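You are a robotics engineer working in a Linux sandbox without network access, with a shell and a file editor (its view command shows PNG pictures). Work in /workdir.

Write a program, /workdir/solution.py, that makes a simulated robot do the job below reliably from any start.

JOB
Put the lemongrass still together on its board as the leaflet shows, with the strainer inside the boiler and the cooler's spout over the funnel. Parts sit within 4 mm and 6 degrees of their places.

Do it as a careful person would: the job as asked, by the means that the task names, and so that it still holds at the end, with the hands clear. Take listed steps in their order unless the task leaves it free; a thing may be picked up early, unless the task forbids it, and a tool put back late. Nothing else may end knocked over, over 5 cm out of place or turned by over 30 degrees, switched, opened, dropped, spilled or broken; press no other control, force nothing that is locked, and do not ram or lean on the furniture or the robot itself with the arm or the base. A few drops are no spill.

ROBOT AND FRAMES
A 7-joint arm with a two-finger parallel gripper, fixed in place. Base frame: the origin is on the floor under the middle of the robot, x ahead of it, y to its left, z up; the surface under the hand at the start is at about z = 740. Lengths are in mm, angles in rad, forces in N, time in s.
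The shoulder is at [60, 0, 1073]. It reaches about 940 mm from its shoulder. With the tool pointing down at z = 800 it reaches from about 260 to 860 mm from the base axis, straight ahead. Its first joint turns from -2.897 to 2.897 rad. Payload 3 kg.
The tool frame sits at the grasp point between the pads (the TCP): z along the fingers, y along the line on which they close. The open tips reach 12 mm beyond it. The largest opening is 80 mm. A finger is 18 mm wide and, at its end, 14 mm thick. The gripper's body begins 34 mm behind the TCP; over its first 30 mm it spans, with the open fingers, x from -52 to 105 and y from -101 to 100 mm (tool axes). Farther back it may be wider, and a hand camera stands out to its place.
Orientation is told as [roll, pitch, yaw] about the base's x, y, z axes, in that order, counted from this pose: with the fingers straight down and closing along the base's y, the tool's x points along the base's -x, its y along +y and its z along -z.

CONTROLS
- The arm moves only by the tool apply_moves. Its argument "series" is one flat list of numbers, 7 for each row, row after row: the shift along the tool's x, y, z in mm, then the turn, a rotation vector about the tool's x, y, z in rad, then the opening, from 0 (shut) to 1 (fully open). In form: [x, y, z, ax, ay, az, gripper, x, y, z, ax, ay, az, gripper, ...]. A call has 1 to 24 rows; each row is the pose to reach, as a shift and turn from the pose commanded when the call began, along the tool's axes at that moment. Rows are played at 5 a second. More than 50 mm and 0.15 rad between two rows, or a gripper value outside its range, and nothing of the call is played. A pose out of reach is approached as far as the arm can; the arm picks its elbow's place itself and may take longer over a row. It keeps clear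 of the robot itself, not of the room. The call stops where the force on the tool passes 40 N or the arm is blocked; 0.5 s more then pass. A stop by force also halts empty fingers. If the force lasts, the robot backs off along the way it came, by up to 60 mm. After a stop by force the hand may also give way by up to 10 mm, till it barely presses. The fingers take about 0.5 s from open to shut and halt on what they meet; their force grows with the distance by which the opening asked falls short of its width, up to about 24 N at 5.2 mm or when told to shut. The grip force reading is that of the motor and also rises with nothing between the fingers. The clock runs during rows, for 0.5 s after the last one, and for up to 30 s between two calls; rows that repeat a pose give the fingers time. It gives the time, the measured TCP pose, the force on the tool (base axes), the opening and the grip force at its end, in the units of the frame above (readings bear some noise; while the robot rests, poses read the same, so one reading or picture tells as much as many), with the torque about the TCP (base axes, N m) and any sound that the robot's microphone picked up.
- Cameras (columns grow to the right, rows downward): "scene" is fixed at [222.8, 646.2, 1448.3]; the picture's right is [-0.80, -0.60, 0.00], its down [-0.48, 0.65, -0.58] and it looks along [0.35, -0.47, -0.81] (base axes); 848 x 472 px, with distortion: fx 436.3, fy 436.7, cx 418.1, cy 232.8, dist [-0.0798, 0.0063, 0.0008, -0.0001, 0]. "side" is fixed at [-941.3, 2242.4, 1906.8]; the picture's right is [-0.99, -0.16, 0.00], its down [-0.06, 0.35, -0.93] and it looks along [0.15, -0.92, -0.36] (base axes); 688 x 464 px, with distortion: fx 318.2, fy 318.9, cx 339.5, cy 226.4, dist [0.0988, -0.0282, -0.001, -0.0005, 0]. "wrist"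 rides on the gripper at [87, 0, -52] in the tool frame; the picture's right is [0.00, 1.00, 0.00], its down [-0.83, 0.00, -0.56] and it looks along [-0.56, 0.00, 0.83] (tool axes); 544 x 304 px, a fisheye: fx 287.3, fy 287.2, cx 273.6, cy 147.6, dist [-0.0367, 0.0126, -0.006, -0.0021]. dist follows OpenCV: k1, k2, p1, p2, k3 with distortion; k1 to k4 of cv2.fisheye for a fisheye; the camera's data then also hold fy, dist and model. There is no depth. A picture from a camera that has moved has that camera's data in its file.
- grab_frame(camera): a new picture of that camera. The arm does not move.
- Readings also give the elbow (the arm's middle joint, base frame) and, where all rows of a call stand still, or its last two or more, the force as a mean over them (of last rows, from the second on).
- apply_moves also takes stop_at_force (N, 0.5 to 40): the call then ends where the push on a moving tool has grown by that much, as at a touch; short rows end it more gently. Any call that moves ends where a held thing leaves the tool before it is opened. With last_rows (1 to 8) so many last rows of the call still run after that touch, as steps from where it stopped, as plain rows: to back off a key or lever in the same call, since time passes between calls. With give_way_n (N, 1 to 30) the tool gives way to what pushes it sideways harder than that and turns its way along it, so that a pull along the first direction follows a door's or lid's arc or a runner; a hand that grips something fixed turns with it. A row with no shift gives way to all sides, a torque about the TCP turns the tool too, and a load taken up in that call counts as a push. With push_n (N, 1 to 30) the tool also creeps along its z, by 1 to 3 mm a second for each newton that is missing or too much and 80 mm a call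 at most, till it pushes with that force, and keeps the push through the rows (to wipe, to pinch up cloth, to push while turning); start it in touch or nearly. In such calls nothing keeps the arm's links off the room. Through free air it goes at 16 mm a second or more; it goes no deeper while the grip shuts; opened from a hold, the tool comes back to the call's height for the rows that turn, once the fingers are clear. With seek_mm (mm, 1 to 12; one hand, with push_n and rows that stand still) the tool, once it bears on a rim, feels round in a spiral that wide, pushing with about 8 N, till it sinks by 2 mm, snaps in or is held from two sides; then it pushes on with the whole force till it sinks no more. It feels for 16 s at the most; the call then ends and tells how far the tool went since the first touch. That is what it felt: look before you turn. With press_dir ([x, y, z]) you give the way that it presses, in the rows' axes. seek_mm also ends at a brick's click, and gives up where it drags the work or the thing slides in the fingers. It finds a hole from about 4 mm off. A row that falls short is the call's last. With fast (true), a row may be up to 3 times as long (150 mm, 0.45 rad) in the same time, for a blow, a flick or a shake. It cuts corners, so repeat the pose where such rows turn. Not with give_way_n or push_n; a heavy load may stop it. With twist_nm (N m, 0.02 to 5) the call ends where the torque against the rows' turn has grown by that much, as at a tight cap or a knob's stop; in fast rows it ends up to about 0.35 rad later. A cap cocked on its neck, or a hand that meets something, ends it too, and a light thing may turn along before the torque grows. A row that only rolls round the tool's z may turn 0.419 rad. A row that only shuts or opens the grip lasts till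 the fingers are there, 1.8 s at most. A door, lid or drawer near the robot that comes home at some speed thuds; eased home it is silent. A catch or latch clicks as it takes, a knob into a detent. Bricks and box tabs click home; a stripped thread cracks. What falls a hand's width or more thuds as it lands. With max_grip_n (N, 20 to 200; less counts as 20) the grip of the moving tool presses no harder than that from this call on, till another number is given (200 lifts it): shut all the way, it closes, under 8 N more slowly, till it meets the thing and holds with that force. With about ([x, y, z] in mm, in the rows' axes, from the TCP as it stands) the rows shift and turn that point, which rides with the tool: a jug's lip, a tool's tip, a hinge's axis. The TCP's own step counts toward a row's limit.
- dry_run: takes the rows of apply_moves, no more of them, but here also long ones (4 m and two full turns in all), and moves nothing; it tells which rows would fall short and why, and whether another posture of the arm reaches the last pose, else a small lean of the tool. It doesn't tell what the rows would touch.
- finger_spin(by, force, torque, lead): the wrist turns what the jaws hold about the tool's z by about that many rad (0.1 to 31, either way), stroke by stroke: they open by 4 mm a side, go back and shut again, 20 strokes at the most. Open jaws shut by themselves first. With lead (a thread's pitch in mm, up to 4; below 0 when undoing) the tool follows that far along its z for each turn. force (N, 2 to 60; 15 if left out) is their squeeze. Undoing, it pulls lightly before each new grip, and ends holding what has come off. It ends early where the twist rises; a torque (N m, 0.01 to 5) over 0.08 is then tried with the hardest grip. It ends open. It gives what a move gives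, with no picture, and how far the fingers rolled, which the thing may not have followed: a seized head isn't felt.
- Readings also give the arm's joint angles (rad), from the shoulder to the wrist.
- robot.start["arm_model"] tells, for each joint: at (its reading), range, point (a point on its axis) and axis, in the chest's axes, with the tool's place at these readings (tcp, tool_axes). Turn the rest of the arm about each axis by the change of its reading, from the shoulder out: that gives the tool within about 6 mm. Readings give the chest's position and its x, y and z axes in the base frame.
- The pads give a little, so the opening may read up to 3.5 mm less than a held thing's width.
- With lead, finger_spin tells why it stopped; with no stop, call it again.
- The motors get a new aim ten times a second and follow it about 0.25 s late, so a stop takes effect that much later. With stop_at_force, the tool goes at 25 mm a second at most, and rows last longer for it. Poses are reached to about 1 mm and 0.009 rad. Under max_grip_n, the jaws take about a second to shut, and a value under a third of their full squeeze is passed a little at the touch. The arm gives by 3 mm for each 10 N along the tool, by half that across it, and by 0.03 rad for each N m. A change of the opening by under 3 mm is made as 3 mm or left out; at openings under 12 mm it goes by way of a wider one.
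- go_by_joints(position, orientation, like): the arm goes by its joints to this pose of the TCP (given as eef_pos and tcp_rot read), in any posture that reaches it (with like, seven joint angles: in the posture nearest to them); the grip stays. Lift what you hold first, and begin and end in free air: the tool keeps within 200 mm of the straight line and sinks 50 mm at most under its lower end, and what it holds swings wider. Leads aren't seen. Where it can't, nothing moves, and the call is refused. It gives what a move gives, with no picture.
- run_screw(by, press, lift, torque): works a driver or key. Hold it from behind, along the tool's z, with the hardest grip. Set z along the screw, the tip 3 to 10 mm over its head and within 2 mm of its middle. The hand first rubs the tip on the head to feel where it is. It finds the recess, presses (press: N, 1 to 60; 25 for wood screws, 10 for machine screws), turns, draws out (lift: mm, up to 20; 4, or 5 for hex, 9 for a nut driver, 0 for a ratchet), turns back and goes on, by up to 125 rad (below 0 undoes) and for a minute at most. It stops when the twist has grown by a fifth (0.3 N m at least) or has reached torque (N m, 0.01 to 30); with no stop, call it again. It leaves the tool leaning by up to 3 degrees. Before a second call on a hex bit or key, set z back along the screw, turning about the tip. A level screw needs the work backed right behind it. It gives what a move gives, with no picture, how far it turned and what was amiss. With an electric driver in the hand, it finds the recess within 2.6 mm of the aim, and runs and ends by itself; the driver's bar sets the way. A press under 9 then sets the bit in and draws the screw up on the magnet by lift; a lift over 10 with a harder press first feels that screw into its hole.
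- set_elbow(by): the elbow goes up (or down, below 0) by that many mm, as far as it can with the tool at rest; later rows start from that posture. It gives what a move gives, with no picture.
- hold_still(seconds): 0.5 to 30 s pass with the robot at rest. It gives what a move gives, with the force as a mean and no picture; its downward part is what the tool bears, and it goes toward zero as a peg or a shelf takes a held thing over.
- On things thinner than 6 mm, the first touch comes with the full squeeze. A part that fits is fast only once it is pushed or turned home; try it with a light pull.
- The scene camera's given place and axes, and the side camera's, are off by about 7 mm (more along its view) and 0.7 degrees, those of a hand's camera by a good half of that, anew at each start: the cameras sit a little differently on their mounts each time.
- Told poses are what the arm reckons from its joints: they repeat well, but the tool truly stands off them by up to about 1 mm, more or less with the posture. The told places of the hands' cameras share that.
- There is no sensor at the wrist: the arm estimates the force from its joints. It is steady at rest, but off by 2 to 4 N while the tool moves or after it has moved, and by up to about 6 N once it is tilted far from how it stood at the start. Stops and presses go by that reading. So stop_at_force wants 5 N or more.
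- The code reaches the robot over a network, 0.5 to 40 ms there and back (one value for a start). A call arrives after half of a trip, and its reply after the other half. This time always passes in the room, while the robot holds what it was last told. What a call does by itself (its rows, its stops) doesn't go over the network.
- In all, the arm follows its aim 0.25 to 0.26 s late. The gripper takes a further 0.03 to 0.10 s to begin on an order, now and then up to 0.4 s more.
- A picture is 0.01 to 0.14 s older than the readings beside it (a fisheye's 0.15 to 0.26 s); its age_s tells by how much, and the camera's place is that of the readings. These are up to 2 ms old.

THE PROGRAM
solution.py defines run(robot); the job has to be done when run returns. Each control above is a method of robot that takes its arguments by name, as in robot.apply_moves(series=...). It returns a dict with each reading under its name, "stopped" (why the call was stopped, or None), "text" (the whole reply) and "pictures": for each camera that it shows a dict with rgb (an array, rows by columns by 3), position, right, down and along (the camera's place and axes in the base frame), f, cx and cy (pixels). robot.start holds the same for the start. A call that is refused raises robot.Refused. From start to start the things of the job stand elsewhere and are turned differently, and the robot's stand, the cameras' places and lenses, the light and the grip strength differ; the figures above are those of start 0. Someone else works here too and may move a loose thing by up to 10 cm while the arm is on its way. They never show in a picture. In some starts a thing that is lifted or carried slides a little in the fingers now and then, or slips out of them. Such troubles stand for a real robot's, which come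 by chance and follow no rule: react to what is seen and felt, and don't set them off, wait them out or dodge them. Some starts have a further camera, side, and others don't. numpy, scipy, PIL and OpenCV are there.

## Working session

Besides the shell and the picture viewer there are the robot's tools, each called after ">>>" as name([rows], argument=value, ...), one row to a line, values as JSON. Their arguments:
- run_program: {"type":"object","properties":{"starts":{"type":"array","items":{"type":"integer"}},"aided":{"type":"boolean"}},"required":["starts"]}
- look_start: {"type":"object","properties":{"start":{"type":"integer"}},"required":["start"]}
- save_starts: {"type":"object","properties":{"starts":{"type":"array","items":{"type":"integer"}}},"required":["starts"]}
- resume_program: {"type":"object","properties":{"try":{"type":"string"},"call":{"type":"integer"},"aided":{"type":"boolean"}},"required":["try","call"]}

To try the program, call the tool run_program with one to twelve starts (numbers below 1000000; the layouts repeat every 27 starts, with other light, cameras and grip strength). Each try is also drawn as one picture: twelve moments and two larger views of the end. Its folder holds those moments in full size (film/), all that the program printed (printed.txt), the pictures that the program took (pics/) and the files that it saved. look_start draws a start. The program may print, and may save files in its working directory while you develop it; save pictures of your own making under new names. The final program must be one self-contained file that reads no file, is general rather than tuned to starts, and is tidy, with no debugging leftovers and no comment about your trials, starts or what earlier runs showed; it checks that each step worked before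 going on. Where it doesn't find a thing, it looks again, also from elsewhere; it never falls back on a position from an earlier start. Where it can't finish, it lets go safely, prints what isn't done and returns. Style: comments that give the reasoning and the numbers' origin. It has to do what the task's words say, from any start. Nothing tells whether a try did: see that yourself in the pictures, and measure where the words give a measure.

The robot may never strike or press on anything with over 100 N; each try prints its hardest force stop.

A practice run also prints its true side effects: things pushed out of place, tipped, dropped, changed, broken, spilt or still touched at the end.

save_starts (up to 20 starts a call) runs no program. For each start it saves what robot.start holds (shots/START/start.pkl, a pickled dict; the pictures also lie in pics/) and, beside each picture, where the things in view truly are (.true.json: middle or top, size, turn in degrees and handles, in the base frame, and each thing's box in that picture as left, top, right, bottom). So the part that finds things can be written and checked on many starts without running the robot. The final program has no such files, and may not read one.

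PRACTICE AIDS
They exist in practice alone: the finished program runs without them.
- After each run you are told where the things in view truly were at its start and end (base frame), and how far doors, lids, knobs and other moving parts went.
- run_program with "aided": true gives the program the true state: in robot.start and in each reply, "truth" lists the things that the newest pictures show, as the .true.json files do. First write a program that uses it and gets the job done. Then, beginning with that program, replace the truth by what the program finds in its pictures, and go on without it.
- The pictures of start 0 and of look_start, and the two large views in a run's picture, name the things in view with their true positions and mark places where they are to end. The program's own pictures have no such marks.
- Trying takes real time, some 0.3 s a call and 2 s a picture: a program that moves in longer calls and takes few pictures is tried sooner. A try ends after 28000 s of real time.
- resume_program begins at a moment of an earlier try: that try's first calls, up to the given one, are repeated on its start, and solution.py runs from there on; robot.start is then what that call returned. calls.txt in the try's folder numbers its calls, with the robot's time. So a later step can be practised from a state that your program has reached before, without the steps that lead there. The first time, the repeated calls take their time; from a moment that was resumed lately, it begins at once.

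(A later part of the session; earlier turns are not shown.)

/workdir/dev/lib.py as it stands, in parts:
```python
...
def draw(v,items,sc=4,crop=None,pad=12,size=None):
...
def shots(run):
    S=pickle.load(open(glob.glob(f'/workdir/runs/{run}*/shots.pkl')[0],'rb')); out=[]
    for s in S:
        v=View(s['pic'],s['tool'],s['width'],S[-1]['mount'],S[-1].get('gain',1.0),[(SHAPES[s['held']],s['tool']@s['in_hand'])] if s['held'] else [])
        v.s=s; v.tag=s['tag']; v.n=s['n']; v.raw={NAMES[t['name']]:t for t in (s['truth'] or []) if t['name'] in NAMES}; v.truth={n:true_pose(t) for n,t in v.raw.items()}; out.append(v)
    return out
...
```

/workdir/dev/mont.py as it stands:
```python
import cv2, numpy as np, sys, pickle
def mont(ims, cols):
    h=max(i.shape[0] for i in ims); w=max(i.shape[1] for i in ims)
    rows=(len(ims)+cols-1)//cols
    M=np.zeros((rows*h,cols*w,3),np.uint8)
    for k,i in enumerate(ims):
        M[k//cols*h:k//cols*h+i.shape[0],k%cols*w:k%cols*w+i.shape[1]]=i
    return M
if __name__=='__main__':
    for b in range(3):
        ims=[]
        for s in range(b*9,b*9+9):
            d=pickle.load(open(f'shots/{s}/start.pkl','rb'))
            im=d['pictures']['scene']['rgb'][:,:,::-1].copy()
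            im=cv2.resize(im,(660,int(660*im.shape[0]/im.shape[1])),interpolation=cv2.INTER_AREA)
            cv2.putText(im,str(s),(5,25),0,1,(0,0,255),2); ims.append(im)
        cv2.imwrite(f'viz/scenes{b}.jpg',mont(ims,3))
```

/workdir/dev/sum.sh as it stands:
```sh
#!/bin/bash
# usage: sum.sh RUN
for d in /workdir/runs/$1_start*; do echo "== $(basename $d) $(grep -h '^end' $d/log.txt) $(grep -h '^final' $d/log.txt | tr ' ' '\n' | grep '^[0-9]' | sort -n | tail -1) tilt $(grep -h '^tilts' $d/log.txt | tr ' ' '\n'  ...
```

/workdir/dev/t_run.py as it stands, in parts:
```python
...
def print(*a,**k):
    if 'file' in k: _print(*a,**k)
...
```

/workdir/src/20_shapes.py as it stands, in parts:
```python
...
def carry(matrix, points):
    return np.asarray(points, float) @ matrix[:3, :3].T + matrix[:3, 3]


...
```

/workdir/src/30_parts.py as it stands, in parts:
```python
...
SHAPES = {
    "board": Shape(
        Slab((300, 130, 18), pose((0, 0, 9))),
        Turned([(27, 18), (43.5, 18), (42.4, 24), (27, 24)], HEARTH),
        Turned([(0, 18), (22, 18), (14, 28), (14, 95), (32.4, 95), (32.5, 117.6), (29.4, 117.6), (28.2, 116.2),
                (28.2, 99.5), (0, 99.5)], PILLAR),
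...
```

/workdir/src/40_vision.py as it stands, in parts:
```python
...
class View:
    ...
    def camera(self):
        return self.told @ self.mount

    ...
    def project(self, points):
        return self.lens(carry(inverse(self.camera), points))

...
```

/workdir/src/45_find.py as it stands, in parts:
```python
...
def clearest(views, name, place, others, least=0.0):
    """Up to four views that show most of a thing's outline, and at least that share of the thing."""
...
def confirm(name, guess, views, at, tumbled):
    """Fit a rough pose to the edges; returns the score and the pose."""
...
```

```bash
cd /workdir; dev/sum.sh 038 100 5; grep -H "^survey" runs/038*/log.txt | sed 's/runs\///; s/\/log.txt:survey//; s/ gain.*leaf/ leaf/; s/ gain.*//; s/ tilt.*//; s/038_start//' | tr '\n' ';'
```

```text
== 038_start43 end 10 t 804.7 cpu 143 MB 445 2.3 tilt 0 gain 1.00
   lose 65 stand err (-0.7 -0.3 -0.1) tilt 0/0
TROUBLE 67 the stand could not be taken: things are not where they were (273.2 478.6 857.1)
   lose 80 boiler err (89.1 -43.9 0.1) tilt 0/0
   seek 103 boiler 0.76 err (-0.3 0.2 0.0) tilt 0/0
   seek 115 stand 0.74 err (-0.7 -0.0 0.0) tilt 0/0
== 038_start70 end 10 t 1149.6 cpu 158 MB 477 2.4 tilt 0 gain 1.18
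   lose 225 bottle err (-0.9 1.1 0.2) tilt 0/0
TROUBLE 227 the bottle could not be taken: things are not where they were (762.4 -46.0 871.8)
   seek 267 bottle 0.70 err (-0.3 -0.5 0.0) tilt 0/0
   lose 469 thermometer err (0.9 -1.8 0.0) tilt 0/0
TROUBLE 469 the thermometer did not stay where it was put (473.6 455.0 1014.3)
== 038_start80 end 10 t 818.2 cpu 122 MB 456 2.0 tilt 0 gain 1.11
   lose 287 thermometer mid (499.9 280.9 990.9) true (503.0 278.0 991.0) tilt 0/5
TROUBLE 287 the thermometer did not stay where it was put (512.1 267.4 1078.0)
   seek 324 thermometer 0.62 mid (502.6 278.0 993.2) true (503.0 278.0 991.0) tilt 5/5
== 038_start81 end 10 t 819.8 cpu 150 MB 492 2.0 tilt 0 gain 1.27
   lose 156 bottle err (32.7 -40.1 0.1) tilt 0/0
TROUBLE 158 the bottle could not be taken: things are not where they were (436.2 167.2 872.1)
   seek 196 bottle 0.64 err (-0.2 0.1 0.0) tilt 0/0
   lose 329 thermometer err (-0.2 2.1 -0.0) tilt 0/0
TROUBLE 329 the thermometer did not stay where it was put (587.3 237.5 1078.1)
== 038_start82 end 10 t 764.9 cpu 118 MB 439 1.7 tilt 0 gain 1.08
   lose 276 thermometer mid (771.7 182.8 756.4) true (710.0 166.0 751.0) tilt 0/54
TROUBLE 278 the thermometer could not be taken: things are not where they were (784.1 160.3 839.8)
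   seek 313 thermometer 0.48 mid (709.3 166.0 753.2) true (710.0 166.0 751.0) tilt 58/54
== 038_start83 end 10 t 620.2 cpu 89 MB 412 1.7 tilt 0 gain 1.02
== 038_start84 end 10 t 1209.0 cpu 137 MB 405 2.4 tilt 0 gain 1.00
   lose 343 thermometer mid (476.4 346.9 991.0) true (480.0 345.0 991.0) tilt 0/9
TROUBLE 343 the thermometer did not stay where it was put (475.9 359.9 1077.6)
   seek 377 thermometer 0.71 mid (478.4 347.1 992.0) true (480.0 345.0 991.0) tilt 9/9
   lose 410 thermometer mid (481.7 348.4 991.0) true (482.0 345.0 991.0) tilt 0/9
TROUBLE 410 the thermometer did not stay where it was put (478.1 343.8 1080.0)
== 038_start85 end 10 t 776.6 cpu 113 MB 454 1.8 tilt 0 gain 1.21
   lose 307 thermometer mid (548.2 427.4 991.1) true (550.0 427.0 991.0) tilt 0/9
TROUBLE 307 the thermometer did not stay where it was put (553.4 427.3 1078.8)
   seek 343 thermometer 0.67 mid (550.8 427.5 992.4) true (550.0 427.0 991.0) tilt 10/9
== 038_start86 end 10 t 904.7 cpu 122 MB 667 1.6 tilt 0 gain 1.33
== 038_start87 end 10 t 667.4 cpu 120 MB 412 1.6 tilt 0 gain 1.05
TROUBLE 55 the lamp's seat is not where it was (613.9 368.4 801.2)
   lose 75 board err (37.9 58.4 0.1) yaw -1.0 tilt 0/0
   seek 86 board 0.71 err (0.1 1.0 0.0) yaw -0.1 tilt 0/0
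== 038_start88 end 10 t 558.7 cpu 88 MB 413 1.4 tilt 0 gain 1.00
== 038_start89 end 10 t 1264.5 cpu 250 MB 411 2.0 tilt 0 gain 1.02
TROUBLE 237  7: the held thing left the tool; the  (571.0 48.9 836.0)
   seek 274 pipe 0.54 mid (518.9 29.5 747.3) true (519.0 30.0 747.0) tilt 89/90
   lose 291 thermometer mid (524.4 117.5 756.4) true (523.0 128.0 751.0) tilt 0/54
TROUBLE 293 the pipe could not be taken: things are not where they were (508.8 -26.9 834.8)
   seek 330 thermometer 0.51 mid (522.9 128.0 752.9) true (523.0 128.0 751.0) tilt 57/54
43 38 leaf err (1.7 3.0 -0.0) yaw -0.1;70 108 leaf err (2.3 3.8 -0.0) yaw 0.2;80 46;81 36 leaf err (2.2 1.8 -0.0) yaw -0.4;82 40 leaf err (3.7 1.7 -0.0) yaw -0.4;83 41 leaf err (2.5 1.0 0.0) yaw -0.3;84 38 leaf err (1.1 3.5 -0.0) yaw -0.3;85 40 leaf err (2.2 5.0 -0.0) yaw 0.1;86 113 leaf err (1.9 2.8 -0.0) yaw -0.4;87 40 leaf err (2.2 2.3 -0.0) yaw 0.4;88 40 leaf err (2.6 1.4 -0.0) yaw -0.0;89 40;
```

```bash
cd /workdir/dev && cat > t_x.py <<'E'
from lib import *
ims=[]
for r in '038_start70','038_start86':
    V=shots(r); W=[v for v in V if v.tag=='survey']; last=None; T={}
    for v in W:
        T.update(v.truth); m=sorted(set(SHAPES)-set(v.s['at']))
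        if m!=last: print(r,v.n,m if len(m)<5 else len(m)); last=m
    for n in last if len(last)<4 else []:
        s=W[-1].s; at=s['at']; oth=[(SHAPES[o],q) for o,q in at.items()]
        print(n,T[n][:3,3].round(),[round(float(confirm(n,T[n],W[:k],at,False)[0]),2) for k in (15,21,27,33,99)])
        for v in clearest(W,n,T[n],oth):
            c=v.project(carry(T[n],SHAPES[n].middle)); q=int(SHAPES[n].radius*1.3*287/np.linalg.norm(v.camera[:3,3]-T[n][:3,3]))
            crop=[max(0,int(c[0]-q)),max(0,int(c[1]-q)),min(544,int(c[0]+q)),min(304,int(c[1]+q))]
            ims.append(draw(v,[(SHAPES[n],T[n],oth)],crop=crop,size=260))
cv2.imwrite('/workdir/viz/a.jpg',mont(ims,4))
E
python3 t_x.py
```

```text
038_start70 4 13
038_start70 34 11
038_start70 45 ['thermometer']
thermometer [503. 172. 740.] [0.33, 0.33, 0.33, 0.47, 0.47]
038_start86 3 13
038_start86 30 11
038_start86 44 ['thermometer']
thermometer [668. -74. 740.] [0.48, 0.38, 0.38, 0.53, 0.53]
```

View /workdir/viz/a.jpg

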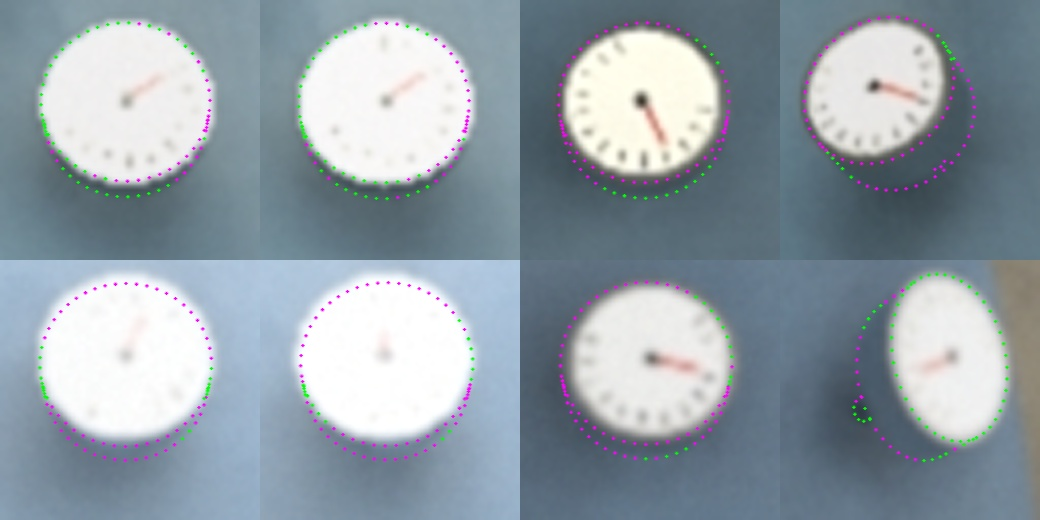

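```bash
cd /workdir && ls src dev && wc -l src/*.py && cat dev/build.sh
```

```text
dev:
base.py
big0.pkl
big1.pkl
build.sh
c0.txt
c1.txt
cache_surveys.py
calib_sift.py
cam.py
colours.py
crops.py
e.py
e1.py
e2.py
e3.py
e4.py
e5.py
e6.py
ed.py
explore1.py
explore2.py
g60.txt
g80.txt
gain.pkl
gainP.pkl
h0.pkl
h1.pkl
hands.pkl
hard0.pkl
hard1.pkl
insp.pkl
lay.pkl
layouts.pkl
layouts.py
lib.py
loc.pkl
locr0.pkl
locr1.pkl
m0.txt
m1.txt
measure.py
mk_insp.py
mk_layouts.py
mk_seeks.py
mk_surv2.py
mont.py
mosaic.py
mount0.pkl
mount1.pkl
rank0.pkl
rank1.pkl
s67.pkl
s82.pkl
seeks.pkl
side.py
slides.py
slips.py
solution_035.py
src_v1
stats.py
story.sh
sum.sh
sun.pkl
surv2.pkl
surveys.pkl
t_abs.py
t_aided.py
t_arm.py
t_az.py
t_bias.py
t_bias2.py
t_big.py
t_big2.py
t_c.py
t_cal.py
t_cal2.py
t_cfg.py
t_drop.py
t_e.py
t_gain.py
t_gain2.py
t_gain3.py
t_gain4.py
t_h12.py
t_hand.py
t_hands.py
t_hands2.py
t_hole.py
t_leaf.py
t_like.py
t_loc.py
t_loc2.py
t_lp.py
t_mem.py
t_model.py
t_mount.py
t_moves.py
t_mv.py
t_notice.py
t_nudge.py
t_pipe.py
t_plan.py
t_pm.py
t_prop.py
t_rank.py
t_rank2.py
t_reach.py
t_run.py
t_s41.py
t_s53.py
t_s67.py
t_s82.py
t_sun.py
t_sup.py
t_surv.py
t_table.py
t_th.py
t_th2.py
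t_tip.py
t_top.py
t_undo.py
t_ver.py
t_x.py
t_x2.py
t_yaw.py
t_yaw2.py
th0.pkl
th1.pkl
why.py

src:
10_head.py
20_shapes.py
30_parts.py
40_vision.py
45_find.py
50_arm.py
60_plan.py
70_scene.py
80_job.py
    19 src/10_head.py
   235 src/20_shapes.py
    95 src/30_parts.py
   254 src/40_vision.py
   243 src/45_find.py
   202 src/50_arm.py
   167 src/60_plan.py
   310 src/70_scene.py
   458 src/80_job.py
  1983 total
#!/bin/bash
# usage: build.sh [extra dev files]  -> solution.py ; without extras the DEV lines are left out
cd /workdir
if [ $# -eq 0 ]; then cat src/*.py | grep -v '# DEV$' > solution.py; else cat src/*.py "$@" > solution.py; fi
python3 -c "import ast;ast.parse(open('solution.py').read())" && wc -l solution.py
```

```bash
cd /workdir && grep -n "SURE\|SEEN" src/*.py | head -40
```

```text
src/45_find.py:14:GONE, SEEN, SURE = 0.14, 0.3, 0.42
src/45_find.py:236:    fits += [(0.7, *found) for place in in_holes(name, at) if (found := in_place(name, place, space.views, at))[0] > SURE]
src/70_scene.py:144:    def search_table(self, views, names, least=SURE, tumbled=False):
src/70_scene.py:203:    def locate(self, name, views, span=8.0, least=SEEN):
src/70_scene.py:209:        if better > max(score + BETTER, SEEN):
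src/70_scene.py:232:        if better > max(score + margin, SURE):  # it cannot have sunk into its seat
src/70_scene.py:235:        if score < (GONE if name in self.faint else SEEN):
src/70_scene.py:237:        elif name == "cooler" and score > SEEN:
src/70_scene.py:239:        return score > SEEN
src/70_scene.py:250:        if score < SEEN:
src/70_scene.py:273:            if best[0] > SURE:
src/70_scene.py:275:            if best[0] > (SURE if turn < 3 else SEEN):
src/70_scene.py:293:        if best > SURE:
src/70_scene.py:299:        searches = [(0.0, 14, 16, 0.25, [0], SEEN), (0.0, 3, 12, 0.5, [0, 2], SURE)]  # the second for a hand that has turned
src/70_scene.py:300:        searches += [(swing, 14, 16, 0.25, [0], SURE + BETTER) for swing in swings]
src/70_scene.py:308:            if best > SURE + BETTER:
src/80_job.py:144:                seen = [self.locate(support, [view], 5, GONE if self.done else SEEN) for support in supports(name)]
src/80_job.py:153:                self.release(goal, SEEN)
```

```bash
cd /workdir && cat src/70_scene.py
```

```text
# ----------------------------------------------------------------------------
# What is where: looking, and moving about among things.
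# ----------------------------------------------------------------------------

TALLEST = 120.0  # nothing but the leaflet and the still stands higher above the table
NEIGHBOUR = Shape(Slab((600, 800, 2 * TALLEST), pose((400, 0, 0))))  # other people's things, from 100 mm past a table's end
# The large things first, so that a small shape is not fitted into one of them.
SEARCH_ORDER = ("board", "leaflet", "block", "boiler", "dome", "stand", "cooler", "strainer", "lamp", "bottle",
                "funnel", "thermometer", "pipe")


class Trouble(Exception):
    """A step did not work as planned."""


class Scene:
    def __init__(self, robot):
        self.robot, self.arm = robot, Arm(robot)
        self.mount, self.gain = np.eye(4), 1.0
        self.at = {}       # poses of the things that are found and not in the hand
        self.lost = {}     # where those were last that have to be sought
        self.done = set()  # the parts that are in their places
        self.faint = set()  # things that seemed gone and were not: they show poorly where they are
        self.tried = collections.defaultdict(list)  # spots where a thing was sought and not clearly found
        self.held = self.in_hand = self.portrait = None
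        self.blue = self.table = self.half = None
        self.surveyed = False

    def others(self, *without):
        return {name: place for name, place in self.at.items() if name not in without}

    def things(self, *without):
        return [(SHAPES[name], place) for name, place in self.others(*without).items()]

    def bounds(self):
        """The table's top, raised over all that is not found yet, the wall behind it, and the tables beside it."""
        unknown = len(self.at) + bool(self.held) < len(SHAPES)
        found = [(Beyond, pose((0, 0, TABLE + TALLEST * unknown)))]
        if self.table is not None:
            found.append((Beyond, self.table @ pose((0, self.half[1], 0), about(0, np.pi / 2))))
            found += [(NEIGHBOUR, self.table @ half @ pose((self.half[0], 0, 0))) for half in HALF_TURNS]
        return found

    def obstacles(self, *without):
        """What to keep clear of; a lost thing may still be about where it was."""
        return self.things(*without) + [(SHAPES[name], place) for name, place in self.lost.items()] + self.bounds()

    def inland(self, points):
        """How far points are from the table's edge."""
        return (self.half - abs(carry(inverse(self.table), points)[..., :2])).min(-1)

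    def look(self):
        picture = self.robot.grab_frame(camera="wrist")["pictures"]["wrist"]
        load = [(SHAPES[self.held], self.arm.tool @ self.in_hand)] if self.held else []
        return View(picture, self.arm.tool, self.arm.width, self.mount, self.gain, load)

    def riders(self):
        """The fingers and what they hold, as balls in the tool's frame."""
        if not self.held:
            return finger_balls(max(self.arm.opening, self.arm.width))
        skin = carry(self.in_hand, skin_balls(self.held)[:, :3])
        return np.vstack([finger_balls(self.arm.width), np.column_stack([skin, np.zeros(len(skin))])])

    def risk(self, path):
        """What a fall of the held part would cost: more from high up, and far more near the table's edge."""
        middles = (path @ self.in_hand @ pose(SHAPES[self.held].middle))[:, :3, 3]
        return (middles[:, 2] - TABLE) / 30 + 20 * np.exp(-self.inland(middles).clip(-40) / 40)

    def way_to(self, tool):
        legs = route(self.arm.tool, tool, self.riders(), self.obstacles(), self.risk if self.held else None)
        if legs is None:
            raise Trouble("there is no clear way for the arm")
        return legs

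    def follow(self, legs, **options):
        for leg in legs:
            if not self.arm.follow(leg, stride=20 if self.held else 28, **options):
                raise Trouble(f"the arm stopped short ({self.arm.stopped or 'out of reach'})")

    def stand_back(self):
        """Go to free air, above even the leaflet.  A wound-up arm gets there only by some of the ways."""
        x, y, _ = self.arm.tool[:3, 3] - SHOULDER
        radii = (400, 620) if self.arm.joints[1] < 0 else (620, 400)  # so that the upper arm keeps its lean
        for aside, radius in itertools.product((0, 0.5, -0.5), radii):
            try:
                return self.follow(self.way_to(outward(np.arctan2(y, x) + aside, radius, TABLE + 380)))
            except Trouble:
                if self.arm.stopped:
                    raise
        raise Trouble("the arm cannot get back to free air")

    def travel(self, tool, opening=80.0):
        """Go somewhere with the empty hand; wide open, the fingers are farthest out of the picture."""
        if self.arm.wound_up() or riding_gaps(self.arm.tool[None], finger_balls(opening), self.obstacles())[0] < 10:
            self.stand_back()
        if self.arm.wound_up():
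            self.arm.unwind()
        self.arm.opening = opening
        self.follow(self.way_to(tool))

    def viewpoints(self, target, distance, subject):
        """Tool poses with room, from which the camera looks at a point unhindered."""
        pitch, yaw = (a.ravel() for a in np.meshgrid(np.radians([0, 15, -15, 30]), np.radians(np.arange(0, 360, 20))))
        axes = tool_axes(0 * pitch, pitch, yaw)
        tools = pose(target - axes @ (distance * CAMERA_ALONG + CAMERA_AT), axes)
        things, eyes = self.obstacles(), (tools @ pose(CAMERA_AT))[:, :3, 3]
        sight = gaps(np.linspace(target + 30 * unit(eyes - target), eyes, 30, axis=1), 0.0, self.things(*subject))
        room = np.minimum(arm_gaps(tools, things), riding_gaps(tools, finger_balls(80), things))
        return tools[(posture(tools).spare > 0.1) & (room > ROOM + 5) & (sight > 3)]

    def look_around(self, target, distance, count, subject=()):
        """Pictures of a point from places as far apart as can be."""
        for farther in (1, 1.25, 1.6, 2):
            tools = self.viewpoints(target, distance * farther, subject)
            if len(tools) >= 3 * count:
                break
        if not len(tools):
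            raise Trouble("there is no place to look from")
        chosen = [np.argmin(apart(tools, self.arm.tool)[1])]
        while len(chosen) < min(count, len(tools)):
            chosen.append(np.argmax(np.min([np.minimum(apart(tools, tools[k])[1], 1.6) for k in chosen], axis=0)
                                    - 0.05 * apart(tools, tools[chosen[0]])[1]))
        views = []
        for tool in sorted(tools[chosen], key=lambda tool: -posture(tool[None]).roll[0]):
            self.travel(tool)
            views.append(self.look())
        return views

    def sweep(self, bearings, radius, height, pitch):
        """Pictures from high up along an arc round the shoulder."""
        views = []
        for bearing in bearings:
            self.travel(outward(bearing, radius, height, pitch))
            views.append(self.look())
        return views

    def overview(self, turn):
        """Pictures of the whole table, from other places at each turn."""
        corners = carry(self.table, np.array([[1, -0.4, 0], [-1, -0.4, 0]]) * np.append(self.half, 0)) - SHOULDER
        bearings = np.linspace(*np.arctan2(corners[:, 1], corners[:, 0]), 5 + turn % 2)
        return self.sweep(bearings, (640, 500, 570)[turn % 3], TABLE + 350, (0.3, 0.2, 0.0)[turn % 3])

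    def search_table(self, views, names, least=SURE, tumbled=False):
        """Enter the things that the views show clearly; returns the likeliest poses of those that are doubtful."""
        space, doubtful = Space(views, self.blue, self.table, self.half, TALLEST), {}
        for name in names:
            if name not in self.at:
                score, place = find(name, space, self.at, tumbled and name in PARTS)
                if score > least:
                    self.at[name] = settled(name, place, self.at)
                elif score > GONE:
                    doubtful[name] = place
        return doubtful

    def calibrate(self, views):
        names = [name for name in self.at if name != "leaflet"]
        sightings = [[SHAPES[name], self.at[name], views, self.things(name), [5, 5, 0.3, 0, 0, 0.05 * (not is_round(name))]]
                     for name in names]
        calibrate(sightings, self.mount)
        self.at.update((name, sighting[1]) for name, sighting in zip(names, sightings))

    def find_camera(self, views):
        """Learn how the camera sits from pictures all round the board, which are returned.

        Till then even a true outline fits poorly, so what is found here is only used for this.
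        """
        self.at, self.mount[:], close = {}, np.eye(4), []
        self.search_table(views, ("board", "leaflet"), GONE)
        if len(self.at) == 2:
            close = self.look_around(carry(self.at["board"], (0, 0, 40)), 290, 4, ["board"])
            self.at["board"] = calibrate_roughly(SHAPES["board"], self.at["board"], close)
            self.calibrate(views + close)
            self.calibrate(views + close)
        self.at = {}
        return close

    def survey(self):
        """Find the table, then how the camera sits, then all things."""
        self.at, self.table, self.gain = {}, None, 1.0
        self.arm.slide_to(pose((*self.arm.tool[:2, 3], TABLE + 390), self.arm.tool[:3, :3]))
        views = self.sweep(np.radians(np.arange(85, -66, -30)), 370, TABLE + 390, 0.2)
        self.blue, self.gain = table_tints(views), gain_for(views)
        for view in views:
            view.gain = self.gain
        self.table, self.half = find_table(views, self.blue)
        for turn in range(3):
            views += self.overview(turn)
            self.table, self.half = find_table(views, self.blue)
            if "board" not in self.at:
                views += self.find_camera(views)
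            doubtful = self.search_table(views, SEARCH_ORDER, tumbled=turn == 2)
            if len(self.at) < len(SHAPES) and {"block", "leaflet"} <= set(self.at):
                # Shiny parts show poorly from afar, and small ones hardly stand out against the block's wood.
                for name, place in [("block", self.at["block"]), *doubtful.items()][:3]:
                    views += self.look_around(carry(place, SHAPES[name].middle), 260, 3, [name])
                self.search_table(views, SEARCH_ORDER)
            if len(self.at) == len(SHAPES):
                self.surveyed = True
                return self.calibrate(views)
        raise Trouble("not found: " + ", ".join(name for name in SHAPES if name not in self.at))

    def locate(self, name, views, span=8.0, least=SEEN):
        """Update where a thing rests; False if it is not near where it was."""
        shape, others, place = SHAPES[name], self.things(name), self.at[name]
        freedom = [1, 1, 0, 0, 0, 0 if is_round(name) and lean(place) < 0.01 else 0.02]
        moved, better = fit(shape, slide(shape, place, views, span, span / 8, others)[0], views, freedom, others)
        place, score = fit(shape, place, views, freedom, others)
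        if better > max(score + BETTER, SEEN):
            place, score = moved, better
        self.score = score  # DEV
        seen = score > (GONE if name in self.faint else least)
        if seen:
            self.at[name] = place
        return seen

    def score_in_place(self, name, views):
        return in_place(name, self.at[name], views, self.others(name), least=0.6)[0]

    def notice(self, views):
        """Count the loose things as lost that the views should show and don't."""
        for name in sorted(set(self.at) - self.done - self.faint - {"leaflet", "block"}):
            if self.score_in_place(name, views) < GONE:
                self.lose(name)

    def examine(self, name, views):
        """Update the pose of a part of the still, or count it as lost; True if it is seen in its place."""
        score, place = self.score_in_place(name, views), self.at[name]
        # The thermometer tips so easily that it does not get the benefit of the doubt.
        guesses, margin = (askew(name, place), 0) if name == "thermometer" else ([place], 1.5 * BETTER)
        better, moved = best_fit(name, guesses, views, self.others(name))
        if better > max(score + margin, SURE):  # it cannot have sunk into its seat
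            score, self.at[name] = better, shifted(moved, UP * max(place[2, 3] - moved[2, 3], 0))
        self.score = score  # DEV
        if score < (GONE if name in self.faint else SEEN):
            self.lose(name)
        elif name == "cooler" and score > SEEN:
            self.at[name] = twirl(SHAPES[name], self.at[name], views, self.things(name))
        return score > SEEN

    def study(self, name):
        """Look at a part from several sides and fit all of its pose, also which way round it is."""
        views = self.look_around(carry(self.at[name], SHAPES[name].middle), 210, 4, [name])
        score, place = best_fit(name, (self.at[name], *lookalikes(name, self.at[name])), views, self.others(name))
        if name == "cooler":
            place = twirl(SHAPES[name], place, views, self.things(name))
            score, place = confirm(name, place, views, self.others(name), True)
            place = twirl(SHAPES[name], place, views, self.things(name))
        self.score = score  # DEV
        if score < SEEN:
            self.lose(name)
            raise Trouble(f"the {name} is not where it was")
        self.at[name] = settled(name, place, self.at)

    def lose(self, name):
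        self.lost[name] = self.at.pop(name)
        self.done.discard(name)

    def seek(self, name, views, guesses):
        """Find a thing that was moved or has fallen: the whole table's views name a spot, a close look decides."""
        shape, tried, best = SHAPES[name], self.tried[name], (0.0, None)
        for turn in range(1, 7):
            space = Space(views, self.blue, self.table, self.half, TALLEST)
            _, place = find(name, space, self.at, name in PARTS, guesses if turn == 1 else (), tried)
            if place is not None:
                tried.append(carry(place, shape.middle))
                close = self.look_around(tried[-1], 180 + 0.7 * shape.radius, 4)
                spot = pose((*tried[-1][:2], TABLE), self.table[:3, :3])
                space = Space(close, self.blue, spot, np.full(2, 60 + shape.radius), TALLEST)
                best = max(best, find(name, space, self.at, name in PARTS, askew(name, place)), key=lambda entry: entry[0])
                views = views + close
            self.score = best[0]  # DEV
            if best[0] > SURE:
                tried.clear()
            if best[0] > (SURE if turn < 3 else SEEN):
                self.at[name] = settled(name, best[1], self.at)
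                unmoved = np.all(np.less(misfit(name, best[1], self.lost.pop(name)), (4, 0.15)))
                return (self.faint.add if unmoved else self.faint.discard)(name)
            views = views[-25:] + self.overview(turn)
        raise Trouble(f"the {name} is nowhere to be seen")

    def check_hand(self, view):
        """Update how the held part sits: it can slide down between the pads, or swing about them."""
        tool, view.load = view.tool, []
        down = unit(tool[2, 1] * tool[:3, 1] - UP)
        axes = np.column_stack([down, tool[:3, 1], np.cross(down, tool[:3, 1])])

        def fitted(guess):
            return fit(self.portrait, guess, [view], [1, 0.3, 0.5, 0.01, 0.02, 0.01], axes=axes, reaches=(2, 1.5))

        place, best = fitted(tool @ self.in_hand)
        self.score = best  # DEV
        if best > SURE:
            self.in_hand = inverse(tool) @ place
        # A swing ends, at the latest, with the part's middle under the pads.
        sink, _, aside = (carry(place, self.portrait.middle) - tool[:3, 3]) @ axes
        swings = np.linspace(0, np.arctan2(aside, sink), 30)[1:] if abs(aside) > 12 else []
        # Each search: a swing, how far down its middle lies, its span and step, its axes, and the score that it needs.
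        searches = [(0.0, 14, 16, 0.25, [0], SEEN), (0.0, 3, 12, 0.5, [0, 2], SURE)]  # the second for a hand that has turned
        searches += [(swing, 14, 16, 0.25, [0], SURE + BETTER) for swing in swings]
        best += 1.5 * BETTER
        for swing, sunk, span, step, along, least in searches:
            guess = shifted(tool @ pose(axes=about(1, swing)) @ inverse(tool) @ place, sunk * down)
            moved, score = fitted(slide(self.portrait, guess, [view], span, step, axes=axes.T[along])[0])
            if score > max(best, least):
                self.in_hand, best = inverse(tool) @ moved, score
                self.score = best  # DEV
            if best > SURE + BETTER:
                break
        view.load = [(SHAPES[self.held], tool @ self.in_hand)]
```

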